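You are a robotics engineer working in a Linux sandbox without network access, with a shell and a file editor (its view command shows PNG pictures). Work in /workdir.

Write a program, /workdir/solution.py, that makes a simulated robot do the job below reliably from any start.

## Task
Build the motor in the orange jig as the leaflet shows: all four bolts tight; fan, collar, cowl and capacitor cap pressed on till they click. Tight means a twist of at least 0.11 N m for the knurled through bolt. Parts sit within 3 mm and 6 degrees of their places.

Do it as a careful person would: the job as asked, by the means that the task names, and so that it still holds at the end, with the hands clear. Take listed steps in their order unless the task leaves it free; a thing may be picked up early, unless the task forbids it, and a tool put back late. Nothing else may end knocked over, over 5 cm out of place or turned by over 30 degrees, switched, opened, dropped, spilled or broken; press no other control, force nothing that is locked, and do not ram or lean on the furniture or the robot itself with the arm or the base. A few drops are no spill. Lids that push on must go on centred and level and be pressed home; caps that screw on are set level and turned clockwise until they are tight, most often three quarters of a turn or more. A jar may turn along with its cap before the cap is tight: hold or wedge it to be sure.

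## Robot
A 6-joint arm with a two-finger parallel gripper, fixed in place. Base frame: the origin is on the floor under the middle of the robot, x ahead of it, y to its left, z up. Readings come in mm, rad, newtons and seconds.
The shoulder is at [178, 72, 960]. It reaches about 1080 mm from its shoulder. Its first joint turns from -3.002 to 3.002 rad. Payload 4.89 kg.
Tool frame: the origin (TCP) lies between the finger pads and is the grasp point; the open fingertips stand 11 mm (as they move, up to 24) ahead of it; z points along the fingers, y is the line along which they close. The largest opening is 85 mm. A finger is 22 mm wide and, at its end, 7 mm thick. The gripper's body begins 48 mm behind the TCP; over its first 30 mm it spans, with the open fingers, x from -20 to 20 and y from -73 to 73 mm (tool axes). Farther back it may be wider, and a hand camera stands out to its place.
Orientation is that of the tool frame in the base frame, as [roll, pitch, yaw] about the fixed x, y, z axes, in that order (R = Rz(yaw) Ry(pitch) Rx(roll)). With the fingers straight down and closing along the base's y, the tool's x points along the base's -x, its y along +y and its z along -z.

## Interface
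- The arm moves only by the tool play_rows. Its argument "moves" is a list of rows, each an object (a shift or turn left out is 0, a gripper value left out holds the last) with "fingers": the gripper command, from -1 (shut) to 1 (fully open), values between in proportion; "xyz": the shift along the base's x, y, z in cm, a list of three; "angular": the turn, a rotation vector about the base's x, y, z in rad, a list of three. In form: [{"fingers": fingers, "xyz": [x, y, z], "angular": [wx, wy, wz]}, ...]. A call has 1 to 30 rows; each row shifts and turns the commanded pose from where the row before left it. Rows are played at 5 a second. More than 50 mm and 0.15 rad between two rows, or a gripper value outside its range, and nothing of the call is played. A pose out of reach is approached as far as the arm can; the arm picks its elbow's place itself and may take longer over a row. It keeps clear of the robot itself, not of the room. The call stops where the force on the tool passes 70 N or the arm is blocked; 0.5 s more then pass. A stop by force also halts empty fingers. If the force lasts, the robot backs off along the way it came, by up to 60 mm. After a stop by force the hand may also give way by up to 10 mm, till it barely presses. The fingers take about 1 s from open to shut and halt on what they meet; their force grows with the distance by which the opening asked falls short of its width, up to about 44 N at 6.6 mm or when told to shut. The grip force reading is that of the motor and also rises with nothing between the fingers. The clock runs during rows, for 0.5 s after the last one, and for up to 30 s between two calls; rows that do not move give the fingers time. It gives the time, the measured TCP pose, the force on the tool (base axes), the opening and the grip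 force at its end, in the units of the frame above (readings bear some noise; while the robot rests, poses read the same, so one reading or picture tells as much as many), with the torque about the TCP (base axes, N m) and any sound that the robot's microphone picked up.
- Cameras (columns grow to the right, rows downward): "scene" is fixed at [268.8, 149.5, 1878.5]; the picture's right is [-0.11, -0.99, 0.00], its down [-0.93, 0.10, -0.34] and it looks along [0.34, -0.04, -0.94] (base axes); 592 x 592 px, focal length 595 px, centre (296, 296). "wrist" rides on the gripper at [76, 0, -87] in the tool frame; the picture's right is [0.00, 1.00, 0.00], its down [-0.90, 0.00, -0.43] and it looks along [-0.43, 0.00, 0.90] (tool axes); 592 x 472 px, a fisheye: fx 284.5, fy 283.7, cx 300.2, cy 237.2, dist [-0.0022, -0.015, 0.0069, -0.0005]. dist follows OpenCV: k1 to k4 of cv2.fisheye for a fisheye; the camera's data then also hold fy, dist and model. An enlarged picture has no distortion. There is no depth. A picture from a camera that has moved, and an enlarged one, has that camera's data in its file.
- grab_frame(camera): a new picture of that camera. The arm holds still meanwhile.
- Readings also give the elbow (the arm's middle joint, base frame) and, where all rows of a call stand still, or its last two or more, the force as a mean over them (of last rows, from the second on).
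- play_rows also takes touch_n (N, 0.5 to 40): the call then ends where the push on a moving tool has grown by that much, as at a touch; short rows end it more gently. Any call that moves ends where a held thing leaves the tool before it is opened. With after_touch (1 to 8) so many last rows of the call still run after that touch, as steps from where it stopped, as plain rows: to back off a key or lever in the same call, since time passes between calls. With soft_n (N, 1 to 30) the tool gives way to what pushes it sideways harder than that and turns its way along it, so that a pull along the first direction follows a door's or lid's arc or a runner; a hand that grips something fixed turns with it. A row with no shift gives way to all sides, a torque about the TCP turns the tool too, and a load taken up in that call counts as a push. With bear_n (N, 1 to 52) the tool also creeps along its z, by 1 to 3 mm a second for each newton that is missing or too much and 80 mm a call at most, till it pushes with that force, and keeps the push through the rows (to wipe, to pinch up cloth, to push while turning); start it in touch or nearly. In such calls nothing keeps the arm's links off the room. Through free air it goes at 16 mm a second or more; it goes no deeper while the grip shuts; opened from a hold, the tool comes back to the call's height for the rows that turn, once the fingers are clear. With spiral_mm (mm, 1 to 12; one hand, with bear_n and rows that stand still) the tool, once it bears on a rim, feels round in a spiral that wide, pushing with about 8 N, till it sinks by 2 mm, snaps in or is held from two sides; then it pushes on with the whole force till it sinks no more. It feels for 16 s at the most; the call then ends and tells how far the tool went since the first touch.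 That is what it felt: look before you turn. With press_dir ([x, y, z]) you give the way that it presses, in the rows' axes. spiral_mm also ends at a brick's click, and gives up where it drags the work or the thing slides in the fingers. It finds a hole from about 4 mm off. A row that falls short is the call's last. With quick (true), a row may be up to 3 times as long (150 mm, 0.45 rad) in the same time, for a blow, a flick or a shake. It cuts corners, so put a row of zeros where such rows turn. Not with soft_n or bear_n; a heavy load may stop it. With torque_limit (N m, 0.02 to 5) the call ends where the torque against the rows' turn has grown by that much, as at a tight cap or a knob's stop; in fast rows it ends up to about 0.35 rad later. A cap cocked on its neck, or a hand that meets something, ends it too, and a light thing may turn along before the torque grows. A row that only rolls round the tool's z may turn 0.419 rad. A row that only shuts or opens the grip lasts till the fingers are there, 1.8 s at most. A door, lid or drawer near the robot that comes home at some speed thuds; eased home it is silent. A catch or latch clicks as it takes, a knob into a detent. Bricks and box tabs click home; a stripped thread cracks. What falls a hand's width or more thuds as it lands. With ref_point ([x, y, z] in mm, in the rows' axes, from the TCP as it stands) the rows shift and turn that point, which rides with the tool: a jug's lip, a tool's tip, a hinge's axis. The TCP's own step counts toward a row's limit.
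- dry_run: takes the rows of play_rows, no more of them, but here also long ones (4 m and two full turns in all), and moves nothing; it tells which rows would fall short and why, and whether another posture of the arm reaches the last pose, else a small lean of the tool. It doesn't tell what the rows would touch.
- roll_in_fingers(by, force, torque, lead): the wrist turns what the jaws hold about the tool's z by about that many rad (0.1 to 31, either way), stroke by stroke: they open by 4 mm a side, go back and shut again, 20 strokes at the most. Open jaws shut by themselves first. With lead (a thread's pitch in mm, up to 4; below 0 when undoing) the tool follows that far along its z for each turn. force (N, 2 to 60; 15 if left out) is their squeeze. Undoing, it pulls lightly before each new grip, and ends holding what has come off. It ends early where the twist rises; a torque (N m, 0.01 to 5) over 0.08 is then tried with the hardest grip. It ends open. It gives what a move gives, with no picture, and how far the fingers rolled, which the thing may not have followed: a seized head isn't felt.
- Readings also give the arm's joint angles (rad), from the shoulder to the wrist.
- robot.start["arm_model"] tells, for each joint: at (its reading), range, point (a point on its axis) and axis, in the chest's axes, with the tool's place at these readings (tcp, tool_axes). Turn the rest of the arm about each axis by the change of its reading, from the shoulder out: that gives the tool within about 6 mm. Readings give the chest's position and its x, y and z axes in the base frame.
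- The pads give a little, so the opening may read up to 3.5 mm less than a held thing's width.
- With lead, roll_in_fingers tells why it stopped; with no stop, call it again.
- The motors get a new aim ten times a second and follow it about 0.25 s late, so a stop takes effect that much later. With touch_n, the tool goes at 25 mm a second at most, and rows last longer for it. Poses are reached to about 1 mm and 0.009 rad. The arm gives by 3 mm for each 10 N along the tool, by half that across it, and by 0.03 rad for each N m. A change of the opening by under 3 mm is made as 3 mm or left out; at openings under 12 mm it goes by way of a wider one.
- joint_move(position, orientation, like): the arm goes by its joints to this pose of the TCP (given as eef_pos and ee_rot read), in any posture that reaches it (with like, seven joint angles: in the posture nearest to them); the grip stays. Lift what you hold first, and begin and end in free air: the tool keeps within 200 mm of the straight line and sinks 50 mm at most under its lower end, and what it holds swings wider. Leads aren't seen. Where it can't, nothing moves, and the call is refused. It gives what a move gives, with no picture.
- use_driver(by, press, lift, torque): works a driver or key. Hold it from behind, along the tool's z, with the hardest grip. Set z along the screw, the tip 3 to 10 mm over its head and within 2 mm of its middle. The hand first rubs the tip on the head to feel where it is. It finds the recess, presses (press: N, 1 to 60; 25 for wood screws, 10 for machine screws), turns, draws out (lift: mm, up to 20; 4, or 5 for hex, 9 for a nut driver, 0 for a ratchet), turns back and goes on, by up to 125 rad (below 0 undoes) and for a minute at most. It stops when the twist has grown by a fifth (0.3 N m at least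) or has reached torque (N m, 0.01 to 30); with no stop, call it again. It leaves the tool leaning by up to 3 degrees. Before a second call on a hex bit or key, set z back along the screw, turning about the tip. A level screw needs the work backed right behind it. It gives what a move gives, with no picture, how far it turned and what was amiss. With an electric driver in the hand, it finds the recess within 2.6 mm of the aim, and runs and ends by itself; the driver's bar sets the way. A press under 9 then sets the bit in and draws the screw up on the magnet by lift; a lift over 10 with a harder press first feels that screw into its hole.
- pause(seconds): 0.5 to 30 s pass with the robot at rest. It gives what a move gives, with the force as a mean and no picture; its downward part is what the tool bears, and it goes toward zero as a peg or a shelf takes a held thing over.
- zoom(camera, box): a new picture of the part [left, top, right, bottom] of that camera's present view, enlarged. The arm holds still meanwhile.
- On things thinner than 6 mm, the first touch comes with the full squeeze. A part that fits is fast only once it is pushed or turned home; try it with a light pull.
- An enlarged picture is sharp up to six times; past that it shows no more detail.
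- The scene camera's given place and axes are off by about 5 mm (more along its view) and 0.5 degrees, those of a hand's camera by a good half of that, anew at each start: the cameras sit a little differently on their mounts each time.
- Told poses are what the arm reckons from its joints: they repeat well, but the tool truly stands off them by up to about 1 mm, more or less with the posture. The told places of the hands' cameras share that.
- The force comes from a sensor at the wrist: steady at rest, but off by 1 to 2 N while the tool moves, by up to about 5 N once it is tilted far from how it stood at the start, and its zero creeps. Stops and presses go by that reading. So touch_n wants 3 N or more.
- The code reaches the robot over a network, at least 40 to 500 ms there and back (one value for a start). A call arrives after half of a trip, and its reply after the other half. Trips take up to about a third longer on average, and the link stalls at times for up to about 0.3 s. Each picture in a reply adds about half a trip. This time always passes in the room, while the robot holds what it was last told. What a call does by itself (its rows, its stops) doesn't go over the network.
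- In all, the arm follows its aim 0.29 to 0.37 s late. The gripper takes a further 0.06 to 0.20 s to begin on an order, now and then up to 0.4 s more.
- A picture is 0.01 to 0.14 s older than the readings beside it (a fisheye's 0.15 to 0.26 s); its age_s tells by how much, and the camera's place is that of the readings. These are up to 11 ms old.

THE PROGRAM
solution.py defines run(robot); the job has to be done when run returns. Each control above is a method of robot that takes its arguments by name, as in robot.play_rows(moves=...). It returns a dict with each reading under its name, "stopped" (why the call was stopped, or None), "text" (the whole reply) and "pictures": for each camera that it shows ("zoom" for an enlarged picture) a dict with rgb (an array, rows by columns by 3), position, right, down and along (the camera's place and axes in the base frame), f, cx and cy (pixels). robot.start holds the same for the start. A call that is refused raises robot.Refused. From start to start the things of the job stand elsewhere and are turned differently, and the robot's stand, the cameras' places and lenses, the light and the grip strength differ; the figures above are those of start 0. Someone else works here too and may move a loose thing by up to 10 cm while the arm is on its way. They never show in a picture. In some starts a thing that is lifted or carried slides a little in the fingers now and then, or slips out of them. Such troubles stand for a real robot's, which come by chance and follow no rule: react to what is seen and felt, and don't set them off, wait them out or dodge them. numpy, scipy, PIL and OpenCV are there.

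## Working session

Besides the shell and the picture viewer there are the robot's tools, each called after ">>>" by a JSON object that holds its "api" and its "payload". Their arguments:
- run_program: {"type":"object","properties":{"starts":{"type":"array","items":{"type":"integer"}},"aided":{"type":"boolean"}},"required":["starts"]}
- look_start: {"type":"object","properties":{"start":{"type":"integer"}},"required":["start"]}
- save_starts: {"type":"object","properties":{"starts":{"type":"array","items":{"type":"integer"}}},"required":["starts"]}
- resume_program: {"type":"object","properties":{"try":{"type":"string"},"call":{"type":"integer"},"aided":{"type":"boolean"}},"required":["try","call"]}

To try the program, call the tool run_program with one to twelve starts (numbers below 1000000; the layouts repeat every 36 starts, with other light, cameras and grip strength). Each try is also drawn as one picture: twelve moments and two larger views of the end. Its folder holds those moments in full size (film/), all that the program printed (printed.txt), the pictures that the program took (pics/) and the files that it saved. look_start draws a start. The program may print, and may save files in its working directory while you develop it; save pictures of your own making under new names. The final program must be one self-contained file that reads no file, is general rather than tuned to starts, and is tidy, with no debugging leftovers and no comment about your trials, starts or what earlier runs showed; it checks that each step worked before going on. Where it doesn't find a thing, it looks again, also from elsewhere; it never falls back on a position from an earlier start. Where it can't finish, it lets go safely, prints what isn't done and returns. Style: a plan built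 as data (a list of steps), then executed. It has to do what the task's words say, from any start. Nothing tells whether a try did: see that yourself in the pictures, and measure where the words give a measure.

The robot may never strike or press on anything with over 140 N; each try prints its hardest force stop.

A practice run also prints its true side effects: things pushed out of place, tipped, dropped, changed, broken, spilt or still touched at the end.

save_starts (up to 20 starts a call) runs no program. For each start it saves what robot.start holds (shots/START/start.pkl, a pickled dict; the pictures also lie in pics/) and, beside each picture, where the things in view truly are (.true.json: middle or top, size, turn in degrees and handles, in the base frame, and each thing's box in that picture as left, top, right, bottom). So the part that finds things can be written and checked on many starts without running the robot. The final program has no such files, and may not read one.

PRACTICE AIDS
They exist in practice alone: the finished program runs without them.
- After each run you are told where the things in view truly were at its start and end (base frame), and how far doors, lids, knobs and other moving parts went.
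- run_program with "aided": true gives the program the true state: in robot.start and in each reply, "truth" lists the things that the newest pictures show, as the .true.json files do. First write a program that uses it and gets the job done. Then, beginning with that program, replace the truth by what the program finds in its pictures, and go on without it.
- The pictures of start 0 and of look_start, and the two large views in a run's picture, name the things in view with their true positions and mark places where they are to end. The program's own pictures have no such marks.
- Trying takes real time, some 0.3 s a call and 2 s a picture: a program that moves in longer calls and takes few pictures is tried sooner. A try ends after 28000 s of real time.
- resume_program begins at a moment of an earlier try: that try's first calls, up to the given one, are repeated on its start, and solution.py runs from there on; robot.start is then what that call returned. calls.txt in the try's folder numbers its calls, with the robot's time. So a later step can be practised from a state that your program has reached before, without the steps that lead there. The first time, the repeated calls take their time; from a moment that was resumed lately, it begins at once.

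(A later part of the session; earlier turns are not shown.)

```bash
cd /workdir/runs && echo "--- 2"; sed -n '/^== rotor upright/,$p' 029_start2/log.txt | grep -v -E 'hold-loose|scan ' | cut -c1-200 | head -100 | tail -62
```

```text
--- 2
      #188 326s play_  [595.  467.7 871.6] F [2.6, 1.6, -3.6] w 40.3  
      #189 327s play_  [602.2 472.5 872.2] F [2.8, 1.0, -3.0] w 40.3  
      #190 329s play_ {'touch_n': 8} [601.8 471.9 861. ] F [3.0, 1.1, -3.1] w 40.3 {'stopped in row 6': "the force on the tool changed by as much as was asked; the commanded pose now lies on the row's
   lowered 43.13 [ 0.61 -0.79] [ 3.   1.1 -3.1]
      #191 330s play_  [602.7 472.2 872. ] F [2.9, 0.7, -3.8] w 40.3  
      #192 332s play_  [599.1 474.1 871.8] F [3.2, 1.1, -3.2] w 40.3  
      #193 333s play_  [599.8 473.7 871.7] F [2.7, 0.8, -2.6] w 40.3  
      #194 336s play_ {'touch_n': 8} [599.5 473.1 853.2] F [2.8, 1.4, -2.7] w 40.3 {'stopped in row 9': "the force on the tool changed by as much as was asked; the commanded pose now lies on the row's
   lowered 35.35 [-0.99 -0.  ] [ 2.8  1.4 -2.7]
      #195 337s play_  [600.2 473.7 871.8] F [2.8, 1.1, -3.0] w 40.3  
      #196 339s play_  [599.5 474.6 872.3] F [2.9, 0.6, -3.5] w 40.3  
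      #197 340s play_  [600.6 474.3 872.4] F [2.9, 0.9, -3.1] w 40.3  
      #198 343s play_ {'touch_n': 8} [599.4 473.2 848.8] F [2.0, 1.0, -1.3] w 40.3 {'stopped in row 11': "the force on the tool changed by as much as was asked; the commanded pose now lies on the row'
   lowered 30.93 [-1.7  0.5] [ 2.   1.  -1.3]
   #199 hold rotor: moved [-0.38  0.24 -0.33] [ 0.3  0.2 -0.3] share 0.40 at [600.4 473.6  35. ] ERR [-3.2 -2.9 21.8] tilt 144
      #200 345s play_  [600.3 474.7 872.2] F [3.0, 1.2, -3.0] w 40.3  
      #201 347s play_  [601.  473.9 872. ] F [2.5, 1.1, -3.4] w 40.3  
      #202 348s play_  [600.1 474.4 872. ] F [2.8, 1.4, -3.2] w 40.3  
      #203 351s play_ {'touch_n': 8} [599.5 474.  848. ] F [2.8, 1.1, -2.8] w 40.3 {'stopped in row 11': "the force on the tool changed by as much as was asked; the commanded pose now lies on the row'
   lowered 29.81 [-1.81  1.54] [ 2.8  1.1 -2.8]
      #204 353s play_  [600.5 474.5 872.6] F [2.8, 1.4, -3.0] w 40.3  
      #205 354s play_  [602.6 473.8 872.8] F [2.6, 1.1, -3.2] w 40.3  
      #206 356s play_  [602.6 472.4 872.6] F [2.3, 1.6, -3.1] w 40.3  
      #207 357s play_  [602.5 473.8 872.8] F [2.5, 1.5, -3.1] w 40.3  
      #208 359s play_  [602.1 473.5 872.6] F [2.8, 1.5, -3.0] w 40.3  
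      #209 362s play_ {'touch_n': 8} [601.6 472.9 847.8] F [2.2, 1.2, -1.3] w 40.3 {'stopped in row 11': "the force on the tool changed by as much as was asked; the commanded pose now lies on the row'
   lowered 29.61 [ 0.51 -0.17] [ 2.2  1.2 -1.3]
      #210 363s play_  [602.5 473.2 871.9] F [2.8, 1.2, -3.2] w 40.3  
      #211 364s play_  [600.7 474.6 871.9] F [3.0, 0.9, -3.6] w 40.3  
      #212 366s play_  [601.7 475.1 871.9] F [2.9, 1.0, -2.8] w 40.3  
      #213 369s play_ {'touch_n': 8} [601.  474.5 847.3] F [2.3, 1.0, -1.1] w 40.3 {'stopped in row 11': "the force on the tool changed by as much as was asked; the commanded pose now lies on the row'
   lowered 29.12 [0.41 1.75] [ 2.3  1.  -1.1]
   #214 hold rotor: moved [-0.14  0.19 -0.03] [ 0.2  0.1 -0.2] share 0.42 at [602.7 474.8  33.5] ERR [-3.7 -2.6 21.3] tilt 142
      #215 371s play_  [602.  475.  871.7] F [2.9, 0.6, -2.9] w 40.3  
      #216 373s play_  [602.6 472.8 872.5] F [2.6, 1.5, -3.2] w 40.3  
      #217 376s play_ {'touch_n': 8} [602.8 473.  846.9] F [2.4, 0.8, -1.2] w 40.3 {'stopped in row 11': "the force on the tool changed by as much as was asked; the commanded pose now lies on the row'
   lowered 28.69 [1.84 0.23] [ 2.4  0.8 -1.2]
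      #218 377s play_  [602.9 472.9 872. ] F [2.9, 1.1, -3.3] w 40.3  
      #219 379s play_  [602.  470.9 872. ] F [2.8, 1.3, -3.0] w 40.3  
      #220 382s play_ {'touch_n': 8} [601.3 469.8 840.4] F [1.3, 0.0, -2.5] w 40.3 {'stopped in row 13': "the force on the tool changed by as much as was asked; the commanded pose now lies on the row'
   lowered 22.18 [-0.1 -3.5] [ 1.3  0.  -2.5]
      #221 384s play_  [601.5 470.  840.5] F [2.7, 0.9, 1.1] w 49.6  
      #222 386s play_  [542.7 437.2 907.9] F [2.9, 0.8, 0.9] w 49.6  
   #223 locate rotor: moved [-2.52  2.47 -0.17] [0. 0. 0.] share 0.16 at [599.5 475.4   4.1] ERR [-38.6 -17.6  37.9] tilt 58
!! rotor upright in the rack: the rotor does not stand in the rack
      #224 388s play_  [543.2 437.1 940. ] F [2.8, 1.1, 0.3] w 49.6  
      #225 392s play_  [603.7 477.2 997.7] F [0.4, -0.9, 0.4] w 85.1  
   #226 locate rotor: moved [ 1.21 -0.06  0.  ] [ 0. -0.  0.] share 0.19 at [603.2 472.8   4.3] ERR [-34.9 -20.2  38. ] tilt 58
      #227 395s play_  [606.7 477.7 984.7] F [0.2, 0.0, 1.2] w 85.1  
      #230 402s play_  [600.  480.2 984.6] F [0.7, 0.1, 0.6] w 85.1  
      #233 411s play_  [608.8 472.3 984.8] F [0.1, 0.2, 0.9] w 85.1  
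      #236 418s play_  [ 621.2  532.1 1045.3] F [0.0, -0.2, 0.6] w 85.1  
      #239 425s play_  [ 429.4  721.8 1044.2] F [0.5, -0.1, 0.8] w 85.1  
      #242 433s play_  [ 173.5  840.3 1057. ] F [1.0, -0.1, 1.0] w 85.1  
      #244 439s play_  [  72.3  738.7 1044.5] F [0.2, 0.2, 1.1] w 85.1  
      #247 446s play_  [ 259.8  552.5 1044.8] F [0.1, 0.2, 0.7] w 85.1  
      #251 454s play_  [ 452.1  361.2 1044.6] F [0.4, 0.1, 1.3] w 85.1  
      #254 461s play_  [ 639.   174.5 1044.5] F [0.1, -0.2, 0.3] w 85.1  
      #256 467s play_  [ 808.8  344.4 1044.8] F [0.3, 0.0, 0.5] w 85.1  
      #259 475s play_  [ 624.5  529.1 1044.8] F [0.3, -0.1, 0.4] w 85.1  
      #262 482s play_  [ 433.9  719.7 1044.5] F [0.4, -0.5, 1.0] w 85.1  
      #265 489s play_  [ 257.5  808.9 1057.1] F [1.1, -0.3, 1.1] w 85.1  
```

View /workdir/runs/029_start2/film.png

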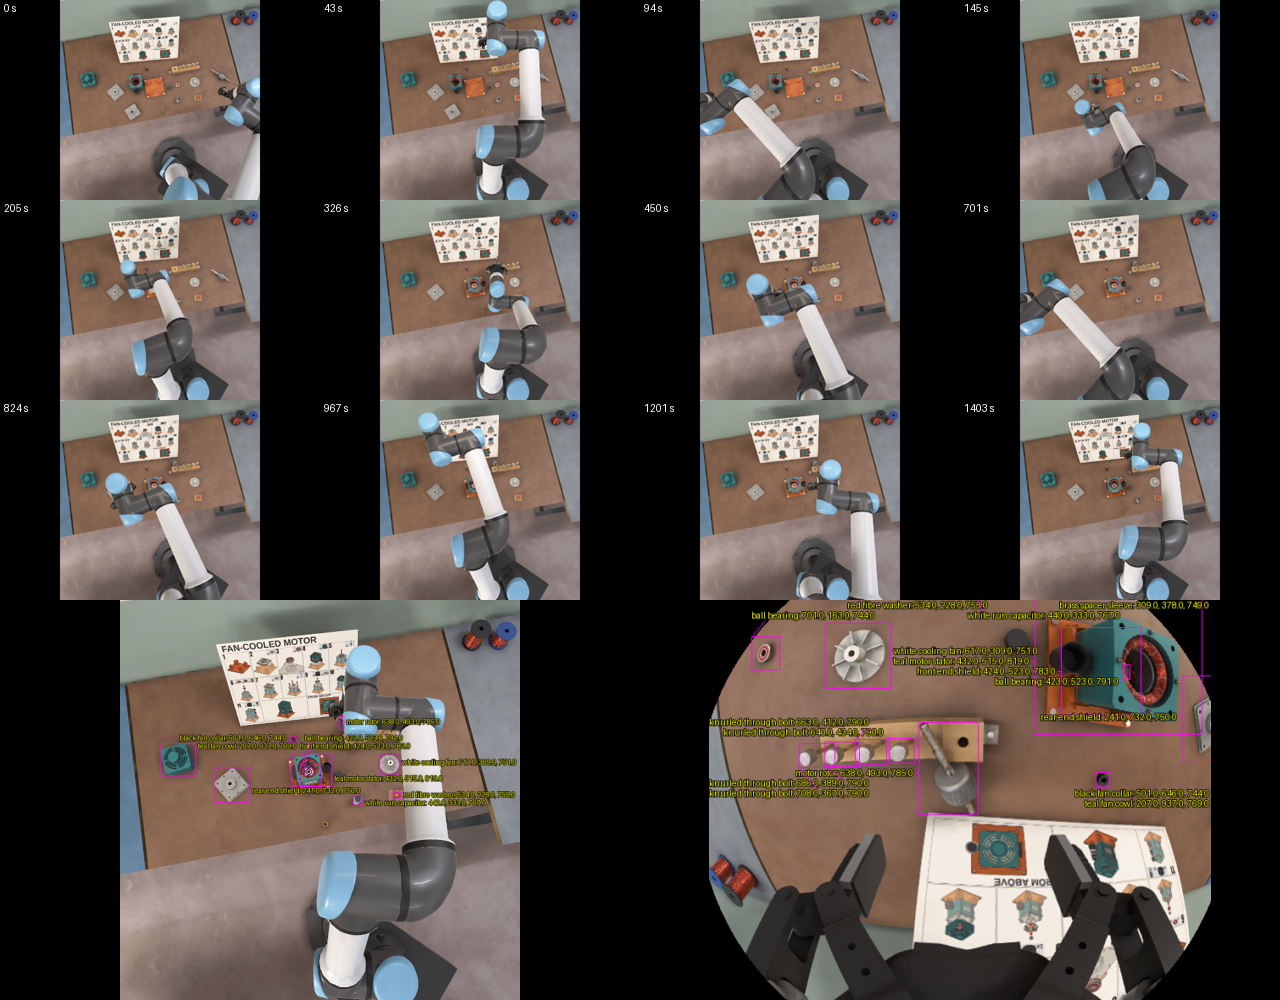

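```bash
cd /workdir/runs && sed -n '/^== rotor upright/,$p' 029_start2/log.txt | grep -v -E 'scan ' | cut -c1-190 | head -62 | grep -v "play_  " ; ls 029_start2/o_1[6-9]*; grep -E ' size |scan rotor' 029_start2/log.txt | head -5 | cut -c1-200
```

```text
== rotor upright in the rack at call 156, clock 264.8, real 305, cpu 44
   #158 locate rack: moved [-0.19  0.05  0.08] [ 0.  -0.  -0.2] share 0.81 at [602.  472.9   0.3] 
   grasp rotor 0.78 0.0 40.6
   #160 locate rotor: moved [ 0.31 -0.28 -0.  ] [0.  0.  0.1] share 0.43 at [755.9 243.1  20.4] ERR [  0.1 -19.7   0.3] tilt 90
   #162 locate rotor: moved [-0.22  0.34 -0.  ] [0. 0. 0.] share 0.50 at [755.7 243.5  20.4] ERR [ -0.1 -19.4   0.3] tilt 90
      #163 282s play_ {'touch_n': 7} [756.6 165.  769.7] F [2.3, -0.5, 2.8] w 50.4  
   #166 hold-loose rotor: moved [0.45 0.16 1.02] [ 1.3  0.3 -0.4] share 0.52 at [756.8 243.3  35.2] 
   #166 hold-loose rotor: moved [0.59 0.04 0.29] [ 0.7  0.4 -0.5] share 0.53 at [756.9 243.2  34.4] 
   #166 hold-loose rotor: moved [ 0.42 -0.5   3.06] [ 2.6  0.4 -0.5] share 0.44 at [756.7 242.7  37.2] 
   #166 hold-loose rotor: moved [ 0.57 -0.18 -0.46] [-0.1  0.4 -0.6] share 0.57 at [756.9 243.   33.7] 
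   #166 hold rotor: moved [ 0.35 -0.18 -0.11] [ 0.   0.1 -0.2] share 0.46 at [756.7 243.   34. ] ERR [  0.5 -19.9   0.1] tilt 90
   #168 hold-loose rotor: moved [0.69 0.14 1.87] [ 0.9 -1.6  0. ] share 0.35 at [601.9 473.4  71.5] 
   #168 hold-loose rotor: moved [-0.5  -0.63  2.31] [ 0.5 -0.8  0. ] share 0.43 at [600.7 472.6  72. ] 
   #168 hold-loose rotor: moved [4.33 2.23 2.71] [ 2.8 -5.1  0.1] share 0.40 at [605.5 475.5  72.4] 
   #168 hold-loose rotor: moved [1.83 0.82 1.43] [ 1.3 -2.2 -0. ] share 0.48 at [603.  474.1  71.1] 
   #168 hold rotor: moved [ 0.27 -0.09  0.23] [-0. -0.  0.] share 0.45 at [601.4 473.2  69.9] ERR [ 0.9  0.2 19.6] tilt 166
   #168 mark rack: moved [ 0.49 -0.07  0.13] [ 0.  -0.1  0.1] share 0.90 at [602.5 472.8   0.4] 
      #171 298s play_ {'touch_n': 8} [593.7 467.7 885.6] F [3.4, 1.3, -2.4] w 40.3 {'stopped in row 3': "the force on the tool changed by as much as was asked; the commanded pose now lies on
   lowered 63.37 [0.6  0.63] [ 3.4  1.3 -2.4]
   #172 hold-loose rotor: moved [0.86 1.06 4.  ] [ 1.2 -1.1 -0.4] share 0.37 at [603.9 474.5  71.8] 
   #172 hold-loose rotor: moved [2.24 1.86 2.96] [ 1.8 -2.1 -0.3] share 0.42 at [605.3 475.3  70.7] 
   #172 hold-loose rotor: moved [-0.05  0.46  5.15] [ 0.7 -0.3 -0.3] share 0.44 at [603.  473.9  72.9] 
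   #172 hold-loose rotor: moved [2.8  2.23 2.87] [ 2.2 -2.8 -0.4] share 0.46 at [605.9 475.7  70.6] 
   #172 hold rotor: moved [-0.2  -0.   -0.28] [ 0.1  0.  -0.1] share 0.40 at [602.9 473.5  67.5] ERR [ 0.1 -0.5 18.2] tilt 163
      #177 308s play_ {'touch_n': 8} [593.2 467.6 853.1] F [1.0, -0.1, -1.4] w 40.3 {'stopped in row 11': "the force on the tool changed by as much as was asked; the commanded pose now lies 
   lowered 30.41 [-0.93 -0.69] [ 1.  -0.1 -1.4]
      #181 315s play_ {'touch_n': 8} [593.8 467.2 852.9] F [2.5, 1.0, -1.1] w 40.3 {'stopped in row 10': "the force on the tool changed by as much as was asked; the commanded pose now lies o
   lowered 30.22 [-0.3  -0.98] [ 2.5  1.  -1.1]
      #186 324s play_ {'touch_n': 8} [594.6 467.4 852.4] F [2.3, 1.0, -1.8] w 40.3 {'stopped in row 11': "the force on the tool changed by as much as was asked; the commanded pose now lies o
   lowered 29.72 [ 0.59 -0.94] [ 2.3  1.  -1.8]
   #187 hold-loose rotor: moved [-3.18 -0.85  4.92] [ 2.9 -2.7 -0.8] share 0.44 at [599.9 471.   39.1] 
   #187 hold-loose rotor: moved [-3.42 -1.02  4.83] [ 2.7 -2.6 -0.8] share 0.41 at [599.7 470.9  39. ] 
   #187 hold-loose rotor: moved [-7.29 -3.46  4.81] [ 0.9  0.3 -0.7] share 0.48 at [595.8 468.4  38.9] 
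   #187 hold-loose rotor: moved [-7.4  -3.54  4.82] [-7.7 13.7 -0.3] share 0.36 at [595.7 468.3  39. ] 
   #187 hold rotor: moved [-7.29 -3.46  4.81] [ 0.9  0.3 -0.7] share 0.48 at [595.8 468.4  38.9] ERR [-4.8 -3.6 22.7] tilt 152
      #190 329s play_ {'touch_n': 8} [601.8 471.9 861. ] F [3.0, 1.1, -3.1] w 40.3 {'stopped in row 6': "the force on the tool changed by as much as was asked; the commanded pose now lies on
   lowered 43.13 [ 0.61 -0.79] [ 3.   1.1 -3.1]
      #194 336s play_ {'touch_n': 8} [599.5 473.1 853.2] F [2.8, 1.4, -2.7] w 40.3 {'stopped in row 9': "the force on the tool changed by as much as was asked; the commanded pose now lies on
029_start2/o_160_locate_rotor_14.jpg
029_start2/o_162_locate_rotor_14.jpg
029_start2/o_166_hold_rotor_14.jpg
029_start2/o_168_hold_rotor_14.jpg
029_start2/o_168_mark_rack_14.jpg
029_start2/o_172_hold_rotor_61.jpg
029_start2/o_187_hold_rotor_61.jpg
029_start2/o_199_hold_rotor_61.jpg
   #29 scan rotor: moved [-0.53  2.06 -2.99] [0.2 0.5 1.3] share 0.22 at [389.7 588.3  17.9] ERR [-440.4  431.2   -2.9] tilt 90
   #58 scan rotor: moved [-0.32 -4.03 -0.96] [-0.8  0.2 -0.3] share 0.19 at [313.5 539.6  14.6] ERR [-424.9  432.3   -0.5] tilt 90
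   #65 scan rotor: moved [-0.06  0.79 -2.25] [ 1.  -0.   0.2] share 0.18 at [337.5 531.2  28.4] ERR [-417.6  425.6    0.1] tilt 90
   #70 scan rotor: moved [-2.43  0.96  3.96] [ 0.9  0.  -0.6] share 0.56 at [752.8 244.4  22.7] ERR [ -3.4 -18.5   3.1] tilt 90
   #71 scan rotor: moved [ 1.23 -4.44  3.66] [ 0.3 -1.  -1. ] share 0.27 at [399.4 621.2  26.4] ERR [-431.5  413.1    1. ] tilt 90
```

```bash
cd /workdir/runs && for s in 4 6 13 16; do echo "--- $s"; grep -E 'rotor|^==|^!!|grasp|lowered' 029_start$s/log.txt | grep -v hold-loose | awk '!/scan rotor/ || /share 0.[4-9]/' | cut -c1-150 | head -32; done; grep -E 'stator' 029_start6/log.txt | grep -v hold-loose | cut -c1-160
```

```text
--- 4
== jig at call 0, clock 0.0, real 0, cpu 0
== parts at call 16, clock 33.4, real 32, cpu 6
   #26 scan rotor: moved [ 0.32 -0.54 -1.94] [-0.6  0.7  0.2] share 0.56 at [653.1 634.6  20.2] ERR [ 0.3  0.6 -0.3] tilt 90
   #72 size rotor: moved [-0.57 -0.31  0.21] [-0.  -0.  -0.3] share 0.59 at [652.5 634.2  20.4] ERR [-0.5  0.6 -0.1] tilt 90
   #72 size rotor: moved [-0.57 -0.31  0.21] [-0.  -0.  -0.3] share 0.59 at [652.5 634.2  20.4] ERR [-0.5  0.6 -0.1] tilt 90
   #72 size rotor: moved [-0.57 -0.31  0.21] [-0.  -0.  -0.3] share 0.59 at [652.5 634.2  20.4] ERR [-0.5  0.6 -0.1] tilt 90
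== room in the jig at call 72, clock 78.9, real 129, cpu 24
   #76 locate rotor: moved [0.34 0.53 0.  ] [ 0.  -0.   0.1] share 0.47 at [652.9 634.8  20.4] ERR [-0.1  1.  -0.1] tilt 90
   #78 locate rotor: moved [-0.47 -0.49  0.01] [ 0. -0.  0.] share 0.59 at [652.4 634.3  20.4] ERR [-0.6  0.5 -0.1] tilt 90
   #82 hold rotor: moved [-0.08  0.11  0.08] [ 0. -0. -0.] share 0.60 at [652.7 634.3  33.2] ERR [-0.4  0.8 -1.1] tilt 90
   #84 hold rotor: moved [0.06 0.04 0.04] [ 0.  0. -0.] share 0.67 at [732.  138.6  34.7] ERR [ 0.2  0.2 -0.6] tilt 90
   lowered 0.08 [-0.31 -0.18] [-0.8  0.2  3. ]
   #92 locate rotor: moved [-0.27 -0.08  0.  ] [ 0.  0. -0.] share 0.63 at [731.3 138.7  20.3] ERR [ 0.4  0.3 -0.1] tilt 90
   lowered -0.31 [ 0.3  -0.27] [-0.9 -0.7  3.3]
   lowered -0.14 [ 0.02 -0.6 ] [0.  0.5 0.3]
!! room in the jig: there is no room to take the rotor
== front shield at call 127, clock 156.7, real 195, cpu 29
   grasp front shield 0 0 40
   lowered 0.06 [0.26 0.14] [-0.6  0.3  2.9]
== front bearing at call 142, clock 175.2, real 215, cpu 30
   grasp bearing 0 0 30
   lowered 2.55 [-0.66 -0.26] [ 0.2  0.3 -0.2]
== stator at call 157, clock 191.8, real 230, cpu 30
   grasp stator 0 0 84
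   lowered -0.1 [ 0.11 -0.32] [-0.4  0.2 -8.8]
== rotor upright in the rack at call 172, clock 216.6, real 253, cpu 31
   #176 locate rotor: moved [ 0.11 -0.49 -0.  ] [ 0.   0.  -0.1] share 0.60 at [731.4 138.2  20.3] ERR [ 0.6 -0.  -0.1] tilt 90
   #178 locate rotor: moved [-0.3   0.26  0.  ] [ 0.  0. -0.] share 0.66 at [731.1 138.5  20.3] ERR [ 0.3  0.2 -0.1] tilt 90
   #182 hold rotor: moved [0.31 0.31 0.19] [-0.   0.   0.1] share 0.67 at [731.  138.6  34.3] ERR [ 0.2  0.2 -0. ] tilt 90
   #184 hold rotor: moved [0.08 0.12 0.05] [-0.   0.   0.1] share 0.67 at [732.  138.6  33.7] ERR [ 0.2  0.1 -0.6] tilt 90
   lowered 0.41 [0.98 0.31] [2.2 1.  1. ]
   #192 locate rotor: moved [1.2  0.06 0.  ] [ 0.   0.  -0.1] share 0.68 at [732.7 138.9  20.3] ERR [-0.1  0.4 -0.1] tilt 90
--- 6
== jig at call 0, clock 0.0, real 0, cpu 0
== parts at call 16, clock 34.4, real 29, cpu 5
   #27 scan rotor: moved [ 1.14 -0.63  1.46] [ 0.2 -0.1 -0.4] share 0.49 at [528.5 570.1  26.2] ERR [-0.8 -0.1 -1. ] tilt 90
   #43 scan rotor: moved [-0.22  0.28  1.65] [-0.2  0.1 -0.2] share 0.68 at [530.3 570.5  26.7] ERR [ 0.6  0.6 -1.3] tilt 90
   #91 size rotor: moved [-1.   -0.37 -0.02] [-0.5  0.3 -0. ] share 0.61 at [529.3 570.1  26.6] ERR [-0.5  0.2 -0.5] tilt 90
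   #91 size rotor: moved [-1.   -0.37 -0.02] [-0.5  0.3 -0. ] share 0.61 at [529.3 570.1  26.6] ERR [-0.5  0.2 -0.5] tilt 90
   #91 size rotor: moved [-1.   -0.37 -0.02] [-0.5  0.3 -0. ] share 0.61 at [529.3 570.1  26.6] ERR [-0.5  0.2 -0.5] tilt 90
== room in the jig at call 91, clock 111.1, real 175, cpu 37
   #95 locate rotor: moved [0.46 0.1  0.  ] [-0.  0.  0.] share 0.49 at [529.8 570.2  26.6] ERR [ 0.1  0.3 -0.5] tilt 90
   #97 locate rotor: moved [-0.33 -0.24  0.  ] [-0.   0.   0.1] share 0.53 at [529.5 570.   26.6] ERR [-0.2 -0.  -0.5] tilt 90
   #101 hold rotor: moved [-0.48 -0.07 -0.06] [ 0.  -0.2  0.4] share 0.50 at [529.2 569.6  39.7] ERR [0.6 0.6 0.4] tilt 92
   #103 hold rotor: moved [-0.38  0.19  0.03] [ 0.  -0.1  0.3] share 0.52 at [348.6 553.8  33.8] ERR [ 0.4 -0.1  0.9] tilt 91
   lowered 1.41 [ 0.1 -0.2] [ 0.9 -0.8 -1.7]
   #111 locate rotor: moved [0.16 1.83 0.  ] [ 0.  -0.  -0.5] share 0.61 at [349.3 555.2  20.4] ERR [ 0.1  0.2 -0.1] tilt 90
   lowered -0.7 [ 0.05 -0.35] [ 0.2 -0.3  0.2]
   lowered -0.26 [-0.08 -0.27] [-1.6 -0.9  5.1]
   lowered -0.18 [ 0.61 -0.11] [1.2 0.6 5.5]
!! room in the jig: there is no room to take the rotor
== front shield at call 160, clock 211.2, real 255, cpu 43
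   grasp front shield 0 0 40
   lowered -0.23 [0.51 0.27] [-0.1 -0.8  4.8]
== front bearing at call 176, clock 233.7, real 279, cpu 44
   grasp bearing 0 0 30
   lowered 2.92 [0.41 0.72] [-0.1  0.4  0.8]
== stator at call 191, clock 252.0, real 297, cpu 45
   grasp stator 0 0 84
   lowered -0.15 [-0.13 -0.31] [-0.4 -0.2 -8. ]
== rotor upright in the rack at call 206, clock 275.9, real 323, cpu 45
   #210 locate rotor: moved [ 0.02 -0.38  0.  ] [-0.   0.  -0.2] share 0.63 at [349.3 554.9  20.4] ERR [-0.1 -0.  -0.1] tilt 90
   #212 locate rotor: moved [0.49 1.72 0.  ] [ 0.  -0.  -0.6] share 0.06 at [349.8 556.6  20.4] ERR [-69.3 -54.7  -0.1] tilt 90
!! rotor upright in the rack: the rotor is not where it was
   #216 scan rotor: moved [-0.39 -0.78  0.89] [-0.3  0.2  0.5] share 0.63 at [419.6 611.5  21.5] ERR [0.2 0.4 0.8] tilt 90
--- 13
== jig at call 0, clock 0.0, real 0, cpu 0
== parts at call 16, clock 36.5, real 33, cpu 6
   #83 scan rotor: moved [-0.66  3.11 -0.98] [ 0.6  0.2 -0.4] share 0.40 at [531.8 506.4  17.7] ERR [ 0.5 -1.4 -4.6] tilt 73
   #103 scan rotor: moved [ 3.41 -3.75  2.38] [ 0.5  0.1 -0.1] share 0.43 at [492.5 642.   23.7] ERR [  4.  -17.4  -3.9] tilt 73
   #128 scan rotor: moved [ 0.37 -0.44 -3.03] [1.9 0.2 0.4] share 0.41 at [518.4 504.8  15.5] ERR [ 2.2  0.1 -6.7] tilt 73
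   #134 size rotor: moved [  2.62   2.19 -11.57] [5.3 0.6 0.3] share 0.33 at [521.  507.    3.9] ERR [  4.5   1.6 -10.9] tilt 73
   #134 size rotor: moved [  2.62   2.19 -11.57] [5.3 0.6 0.3] share 0.33 at [521.  507.    3.9] ERR [  4.5   1.6 -10.9] tilt 73
   #134 size rotor: moved [  2.62   2.19 -11.57] [5.3 0.6 0.3] share 0.33 at [521.  507.    3.9] ERR [  4.5   1.6 -10.9] tilt 73
== room in the jig at call 134, clock 227.6, real 312, cpu 98
   lowered -0.28 [-0.26 -0.27] [-0.5  0.   3.4]
   lowered -0.66 [-0.06  0.52] [0.2 0.  0.2]
   lowered -0.84 [0.36 0.19] [-0.8 -0.1  3.6]
!! room in the jig: there is no room to take the rotor
   lowered -0.51 [-0.46  0.41] [ 0.  -0.8  4.1]
!! room in the jig: there is no room to take the rotor
   lowered -0.5 [-0.05 -0.04] [0.1 0.  0.6]
!! room in the jig: there is no room to take the rotor
   lowered -0.52 [0.14 0.16] [-0.4 -0.9  4. ]
!! room in the jig: there is no room to take the rotor
   lowered -0.47 [-0.2   0.11] [0.5 0.2 0.4]
!! room in the jig: there is no room to take the rotor
   lowered -0.7 [0.05 0.03] [-0.8 -0.5  3.8]
!! room in the jig: there is no room to take the rotor
   lowered -0.46 [0.34 0.03] [0.2 0.  0.7]
!! room in the jig: there is no room to take the rotor
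!! Not done: room in the jig, front shield, front bearing, stator, rotor upright in the rack, rotor, sleeve, rear bearing, washer, rear shield, bolt 1
--- 16
== jig at call 0, clock 0.0, real 0, cpu 0
== parts at call 16, clock 37.3, real 35, cpu 7
   #24 scan rotor: moved [-0.22 -0.69  0.21] [-0.9  0.2 -0.4] share 0.67 at [983.8 568.9  20.4] ERR [-2.  -0.1 -0.7] tilt 90
   #58 size rotor: moved [ 0.85  0.78 -0.05] [ 0.2 -0.   0. ] share 0.59 at [984.7 569.7  20.4] ERR [-1.1  0.7 -1. ] tilt 90
   #58 size rotor: moved [ 0.85  0.78 -0.05] [ 0.2 -0.   0. ] share 0.59 at [984.7 569.7  20.4] ERR [-1.1  0.7 -1. ] tilt 90
   #58 size rotor: moved [ 0.85  0.78 -0.05] [ 0.2 -0.   0. ] share 0.59 at [984.7 569.7  20.4] ERR [-1.1  0.7 -1. ] tilt 90
== room in the jig at call 58, clock 87.2, real 122, cpu 23
== front shield at call 58, clock 87.2, real 122, cpu 23
   grasp front shield 0 0 40
   lowered 0.03 [-0.11 -0.05] [-1.4 -1.3  4.2]
== front bearing at call 73, clock 112.6, real 146, cpu 24
   grasp bearing 0 0 30
   lowered 2.61 [0.13 0.06] [ 0.4 -1.1  0.5]
== stator at call 88, clock 132.2, real 164, cpu 24
   grasp stator 0 0 84
   lowered 0.07 [ 0.34 -0.24] [-0.2 -0.7 -8.1]
== rotor upright in the rack at call 106, clock 159.8, real 188, cpu 25
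   #110 locate rotor: moved [0.77 0.36 0.  ] [-0.  0.  0.] share 0.70 at [985.4 570.1  20.4] ERR [-0.3  1.  -1. ] tilt 90
   #112 locate rotor: moved [-0.14  0.1   0.  ] [ 0. -0.  0.] share 0.69 at [985.3 570.2  20.4] ERR [-0.4  1.1 -1. ] tilt 90
   #116 hold rotor: moved [0.02 0.1  0.  ] [-0.  0. -0.] share 0.24 at [985.8 569.8  34.5] ERR [-0.8  0.7  0.1] tilt 92
!! rotor upright in the rack: the rotor is not seen in the fingers
   #120 hold rotor: moved [-0.05  0.1   0.03] [0. 0. 0.] share 0.27 at [985.7 570.3  64.3] ERR [-1.9  1.2  0.9] tilt 92
   lowered 1.57 [0.18 0.92] [ 2.4 -2.8 -6.3]
   #128 scan rotor: moved [-0.59 -0.48  0.52] [-0.5  0.1  0.1] share 0.66 at [982.7 571.7  20.2] ERR [-0.7  0.1 -1.1] tilt 90
   #134 size rotor: moved [-0.25 -0.32  0.18] [ 0.  -0.   0.1] share 0.66 at [982.4 571.3  20.4] ERR [-0.8 -0.2 -1. ] tilt 90
   #134 size rotor: moved [-0.25 -0.32  0.18] [ 0.  -0.   0.1] share 0.66 at [982.4 571.3  20.4] ERR [-0.8 -0.2 -1. ] tilt 90
   #134 size rotor: moved [-0.25 -0.32  0.18] [ 0.  -0.   0.1] share 0.66 at [982.4 571.3  20.4] ERR [-0.8 -0.2 -1. ] tilt 90
   #138 locate rotor: moved [ 0.93  0.79 -0.  ] [ 0.  -0.  -0.2] share 0.69 at [983.3 572.1  20.4] ERR [-0.1  0.6 -1. ] tilt 90
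   #140 locate rotor: moved [ 0.3 -0.3  0. ] [-0.  0.  0.] share 0.72 at [983.6 571.8  20.4] ERR [ 0.2  0.3 -1. ] tilt 90
   #144 hold rotor: moved [-0.15  0.02  0.05] [-0.  -0.   0.1] share 0.27 at [983.7 571.9  32.6] ERR [-0.6  0.4 -1.1] tilt 91
   #147 hold rotor: moved [-0.2  -0.3   0.03] [ 0.1 -0.   0.1] share 0.25 at [321.1 540.9  35.1] ERR [-0.6 -2.1  1. ] tilt 92
!! rotor upright in the rack: the rotor is not seen in the fingers
   #22 scan stator: moved [-0.05 -0.19  0.08] [0.  0.  0.2] share 0.85 at [456.4 677.6   0.1] ERR [-6.6 21.7 -0.5] tilt 0
== stator at call 191, clock 252.0, real 297, cpu 45
   grasp stator 0 0 84
   #193 locate stator: moved [ 0.48  0.48 -0.17] [-0.  -0.   0.1] share 0.83 at [456.9 678.1  -0.1] ERR [-6.1 22.2 -0.6] tilt 0
   #195 locate stator: moved [0.11 0.05 0.18] [ 0.  -0.   0.1] share 0.96 at [457.  678.1   0.1] ERR [-6.  22.2 -0.5] tilt 0
   #199 hold stator: moved [-0.04 -0.11 -0.33] [ 0.1  0.  -0.1] share 0.99 at [457.6 678.5  13.7] ERR [-5.4 21.7  0.1] tilt 0
   #201 hold stator: moved [ 0.13  0.03 -0.12] [ 0. -0.  0.] share 0.93 at [495.5 522.6  64.1] ERR [ 15.6 -15.5  -0.4] tilt 0
   #206 locate stator: moved [-0.13 -0.18 -0.  ] [0.  0.  0.2] share 0.84 at [494.6 523.3  42. ] ERR [ 15.9 -15.8  -0.6] tilt 0
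```

```bash
cd /workdir/runs && cat ../mont.py; ls 029_start13/o_134* 029_start16/o_116* 029_start2/o_16[02]* 029_start6/o_02[2]* 029_start6/o_193*; python3 ../mont.py /tmp/m.png 3 0.75 029_start13/o_134* 029_start16/o_116* 029_start2/o_162* 029_start6/o_022*
```

```text
import sys, cv2, numpy as np
def mont(files,out,cols=2,scale=1.0,label=True):
    ims=[cv2.imread(f) if isinstance(f,str) else f for f in files]
    ims=[cv2.resize(i,None,fx=scale,fy=scale,interpolation=cv2.INTER_AREA if scale<1 else cv2.INTER_CUBIC) for i in ims]
    h=max(i.shape[0] for i in ims);w=max(i.shape[1] for i in ims)
    rows=(len(ims)+cols-1)//cols
    M=np.zeros((rows*h,cols*w,3),np.uint8)
    for k,i in enumerate(ims):
        M[k//cols*h:k//cols*h+i.shape[0],k%cols*w:k%cols*w+i.shape[1]]=i
        if label and isinstance(files[k],str): cv2.putText(M,files[k][-22:],(k%cols*w+3,k//cols*h+12),0,0.4,(0,255,255),1)
    cv2.imwrite(out,M)
if __name__=='__main__':
    mont(sys.argv[4:],sys.argv[1],int(sys.argv[2]),float(sys.argv[3]))
029_start13/o_134_size_rotor_11.jpg
029_start13/o_134_size_rotor_12.jpg
029_start13/o_134_size_rotor_62.jpg
029_start16/o_116_hold_rotor_18.jpg
029_start2/o_160_locate_rotor_14.jpg
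029_start2/o_162_locate_rotor_14.jpg
029_start6/o_022_scan_stator_58.jpg
029_start6/o_193_locate_stator_94.jpg
```

View /tmp/m.png

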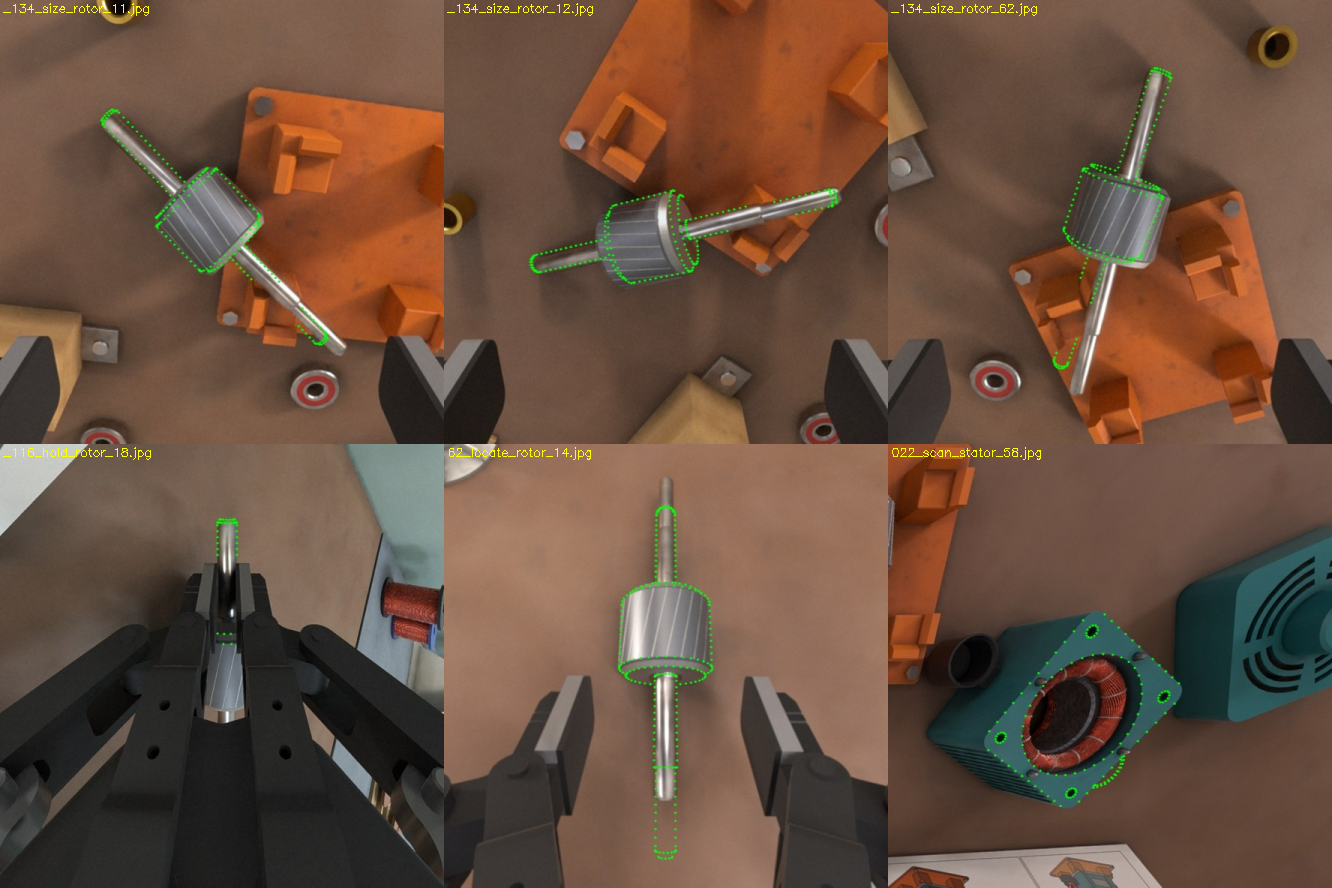

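```bash
cd /workdir/runs && for s in 1 2; do echo "--- $s"; sed -n '/^== stator/,/^== rotor/p' 029_start$s/log.txt | grep -v -E 'hold-loose|scan ' | grep -E 'touch_n|locate|!!|grasp' | cut -c1-150 | head -14; done; echo; sed -n '/^== bolt 3 tight/,/^== bolt 2 tight/p' 029_start7/log.txt | grep -v 'play_  ' | cut -c1-220; grep -h -A14 'tight at call' 029_start*/log.txt | grep -E 'locate bolt' | awk 'NR%2==0' | cut -c1-130 | head -30
```

```text
--- 1
   grasp stator 0 0 84
   #112 locate stator: moved [-0.22  0.55 -0.06] [ 0.  -0.  -0.1] share 0.83 at [435.8 698.9  -0.1] ERR [-15.6  -2.4  -0.3] tilt 0
   #114 locate stator: moved [-0.04 -0.05 -0.09] [ 0. -0.  0.] share 0.95 at [435.8 698.9  -0.2] ERR [-15.7  -2.5  -0.4] tilt 0
      #116 178s play_ {'touch_n': 7} [435.8 699.1 804.5] F [0.9, -0.3, 1.0] w 85.2 {'stopped in row 9': "the force on the tool changed by as much as w
      #118 182s play_ {'touch_n': 7} [435.3 698.6 805. ] F [0.7, -0.2, 0.6] w 85.2 {'stopped in row 8': "the force on the tool changed by as much as w
      #123 191s play_ {'touch_n': 7} [436.1 699.5 804.6] F [0.8, -0.3, 0.9] w 85.2 {'stopped in row 8': "the force on the tool changed by as much as w
      #125 195s play_ {'touch_n': 7} [435.9 699.1 804.6] F [0.8, -0.4, 1.0] w 85.2 {'stopped in row 8': "the force on the tool changed by as much as w
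      #128 201s play_ {'touch_n': 7} [435.3 698.2 804.8] F [1.3, 0.0, 0.9] w 85.2 {'stopped in row 8': "the force on the tool changed by as much as wa
      #131 207s play_ {'touch_n': 7} [435.5 700.  804.7] F [1.1, -0.5, 0.7] w 85.2 {'stopped in row 9': "the force on the tool changed by as much as w
!! stator: the fingers met something beside the stator
   grasp stator 0 0 84
   #138 locate stator: moved [0.22 0.07 0.06] [ 0. -0. -0.] share 0.98 at [435.9 698.8  -0. ] ERR [ 0.6  0.2 -0.2] tilt 0
   #140 locate stator: moved [-0.08 -0.02 -0.27] [-0. -0.  0.] share 0.96 at [435.9 698.8  -0.3] ERR [ 0.5  0.2 -0.5] tilt 0
      #142 227s play_ {'touch_n': 7} [435.9 699.3 786.7] F [0.8, -0.5, 0.0] w 85.2  
--- 2
   grasp stator 0 0 84
   #113 locate stator: moved [-0.28 -0.1  -0.12] [-0.  0.  0.] share 0.74 at [376.6 644.3  -0.1] ERR [ 1.4 15.2 -0.2] tilt 0
   #115 locate stator: moved [-0.14  0.35 -0.18] [-0.  -0.  -0.1] share 0.87 at [376.5 644.6  -0.3] ERR [ 1.2 15.6 -0.4] tilt 0
      #116 192s play_ {'touch_n': 7} [377.2 645.3 804.7] F [0.0, -0.5, 1.5] w 85.1 {'stopped in row 8': "the force on the tool changed by as much as w
      #118 197s play_ {'touch_n': 7} [376.3 644.4 804.4] F [0.5, -0.8, 3.3] w 85.1 {'stopped in row 9': "the force on the tool changed by as much as w
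      #123 205s play_ {'touch_n': 7} [376.8 645.2 805. ] F [0.1, -0.8, 1.4] w 85.1 {'stopped in row 8': "the force on the tool changed by as much as w
      #128 214s play_ {'touch_n': 7} [376.6 644.6 804.7] F [0.1, -0.8, 3.0] w 85.6 {'stopped in row 9': "the force on the tool changed by as much as w
      #131 220s play_ {'touch_n': 7} [375.9 644.2 804.6] F [1.7, 0.0, 2.9] w 85.1 {'stopped in row 8': "the force on the tool changed by as much as wa
      #134 225s play_ {'touch_n': 7} [377.2 645.  817. ] F [0.2, 0.0, 0.3] w 85.1 {'stopped in row 6': "the force on the tool changed by as much as wa
!! stator: the fingers met something beside the stator
   grasp stator 0 0 84
   #141 locate stator: moved [-0.18  0.05 -0.07] [-0.   0.  -0.1] share 0.89 at [376.5 644.7  -0.2] ERR [-0.4 -0.5 -0.3] tilt 0
   #143 locate stator: moved [ 0.12 -0.04 -0.3 ] [-0.  0. -0.] share 0.90 at [376.7 644.6  -0.5] ERR [-0.3 -0.6 -0.6] tilt 0
      #144 244s play_ {'touch_n': 7} [376.7 644.7 786.1] F [0.5, 0.3, 0.9] w 85.1  

== bolt 3 tight at call 267, clock 574.1, real 1011, cpu 38
   #269 locate bolt: moved [0.13 0.19 0.14] [-0. -0. -0.] share 0.85 at [414.1 557.8  40.9] ERR [ 0.1 -1.2 -0.5] tilt 0
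      #271 580s play_ {'touch_n': 7} [413.8 557.4 892.5] F [0.3, -0.1, -0.4] w 22.0  
      #272 646s roll_ {'by': 31, 'force': 15, 'torque': 0.18, 'lead': 0.8} [413.7 557.8 889.6] F [0.1, -0.1, -0.5] w 22.0 {'fingers rolled': 18.5, 'strokes': 7} 
      #273 692s roll_ {'by': 31, 'force': 15, 'torque': 0.18, 'lead': 0.8} [413.7 557.6 888.6] F [-0.6, 0.0, 0.0] w 22.4 {'fingers rolled': 6.632, 'strokes': 5} the twist at the wrist rose to the torque asked for
   #275 locate bolt: moved [-0.56 -0.73  1.74] [ 0.1  0.  -0. ] share 0.81 at [413.6 557.   39.3] ERR [ 0.6 -2.   1.9] tilt 0
!! bolt 3 tight: the bolt's head is not down on the shield
   #278 locate bolt: moved [ 0.19 -0.09 -0.04] [0. 0. 0.] share 0.82 at [413.8 556.9  39.3] ERR [ 0.8 -2.1  1.9] tilt 0
      #280 700s play_ {'touch_n': 7} [413.2 556.9 890.8] F [0.1, 0.1, -0.5] w 22.0  
      #281 713s roll_ {'by': 31, 'force': 15, 'torque': 0.18, 'lead': 0.8} [412.7 556.8 890.7] F [-0.2, -0.3, 0.3] w 22.4 {'fingers rolled': 0.087, 'strokes': 2} the twist at the wrist rose to the torque asked for
   #283 locate bolt: moved [0.03 0.46 0.17] [-0.  0. -0.] share 0.75 at [413.8 557.4  37.8] ERR [ 0.8 -1.6  0.3] tilt 0
== bolt 2 tight at call 283, clock 714.7, real 1543, cpu 39
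   #316 locate bolt: moved [0.15 0.12 0.05] [-0.  0. -0.] share 0.69 at [542.3 522.4  37.7] ERR [ 0.3 -0.6  0. ] tilt 0
   #324 locate bolt: moved [-0.32  0.15  0.19] [ 0.  0. -0.] share 0.77 at [448.6 522.4  37.8] ERR [ 0.6 -0.6  0.1] tilt 0
   #333 locate bolt: moved [-0.18  0.01  0.03] [-0.  0. -0.] share 0.80 at [494.8 569.1  37.6] ERR [ 0.8 -0.8 -0. ] tilt 0
   #341 locate bolt: moved [-0.59 -0.2   0.15] [ 0.  0. -0.] share 0.80 at [494.8 476.1  37.7] ERR [0.8 0.1 0.1] tilt 0
   #317 locate bolt: moved [-0.17  0.27  0.19] [-0.  0. -0.] share 0.65 at [541.7 453.6  37.8] ERR [-0.3  0.6  0.1] tilt 0
   #325 locate bolt: moved [-0.33  0.02  0.17] [-0. -0. -0.] share 0.65 at [448.  453.2  37.8] ERR [0.  0.3 0.1] tilt 0
   #333 locate bolt: moved [ 0.48 -0.05  0.12] [-0. -0. -0.] share 0.57 at [495.2 500.   37.7] ERR [0.2 0.  0. ] tilt 0
   #341 locate bolt: moved [ 0.12 -0.56  0.07] [-0. -0. -0.] share 0.70 at [495.1 406.2  37.7] ERR [ 0.1  0.2 -0. ] tilt 0
   #368 locate bolt: moved [0.11 0.05 0.2 ] [-0.  0. -0.] share 0.69 at [647.3 557.6  37.8] ERR [ 0.3 -0.4 -1. ] tilt 0
   #376 locate bolt: moved [0.1  0.35 0.23] [-0.  0. -0.] share 0.78 at [553.8 558.1  37.8] ERR [-0.2 -0.9 -1. ] tilt 0
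   #386 locate bolt: moved [-0.33 -0.05  0.18] [ 0.  0. -0.] share 0.72 at [600.6 604.6  37.8] ERR [-0.4 -0.4 -1.1] tilt 0
   #395 locate bolt: moved [-0.09 -0.02  0.22] [-0.  0. -0.] share 0.77 at [600.3 511.3  37.8] ERR [-0.7 -0.7 -1. ] tilt 0
   #274 locate bolt: moved [ 0.1  -0.16 -0.04] [0. 0. 0.] share 0.67 at [577.4 558.9  37.6] ERR [ 0.4 -0.1  0.8] tilt 0
   #282 locate bolt: moved [ 0.01 -0.1   0.12] [ 0. -0. -0.] share 0.69 at [483.9 559.4  37.7] ERR [-0.1  0.4  0.9] tilt 0
   #290 locate bolt: moved [-0.55  0.12  0.08] [ 0.  0. -0.] share 0.65 at [530.1 605.9  37.7] ERR [ 0.2 -0.1  0.9] tilt 0
   #298 locate bolt: moved [-0.41 -0.04  0.08] [0. 0. 0.] share 0.70 at [530.2 512.7  37.7] ERR [0.2 0.7 0.9] tilt 0
   #267 locate bolt: moved [-0.35  0.11  0.15] [-0.  0. -0.] share 0.77 at [507.2 557.5  37.7] ERR [ 0.2 -1.5  0.3] tilt 0
   #275 locate bolt: moved [-0.56 -0.73  1.74] [ 0.1  0.  -0. ] share 0.81 at [413.6 557.   39.3] ERR [ 0.6 -2.   1.9] tilt 0
   #285 locate bolt: moved [-0.26 -0.24  0.11] [-0.  0. -0.] share 0.75 at [460.7 604.1  40.9] ERR [ 0.7 -0.9 -0.5] tilt 0
   #293 locate bolt: moved [0.05 0.15 0.1 ] [-0.  0. -0.] share 0.82 at [460.8 510.9  40.9] ERR [ 0.8 -1.1 -0.5] tilt 0
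   #291 locate bolt: moved [-0.4   0.13  0.03] [ 0.  0. -0.] share 0.83 at [ 487.6 -577.7   40.8] ERR [-0.4 -0.7 -0.2] tilt 0
   #299 locate bolt: moved [-0.68  0.44  0.12] [-0.  0. -0.] share 0.81 at [ 487.2 -484.1   40.9] ERR [ 0.2 -0.1 -0.1] tilt 0
   #307 locate bolt: moved [-0.6   0.16  0.02] [ 0.  0. -0.] share 0.80 at [ 534.  -531.    40.8] ERR [-0.  -1.  -0.2] tilt 0
   #315 locate bolt: moved [0.06 0.58 0.13] [ 0. -0. -0.] share 0.83 at [ 440.9 -530.6   40.9] ERR [-0.1 -0.6 -0.1] tilt 0
```

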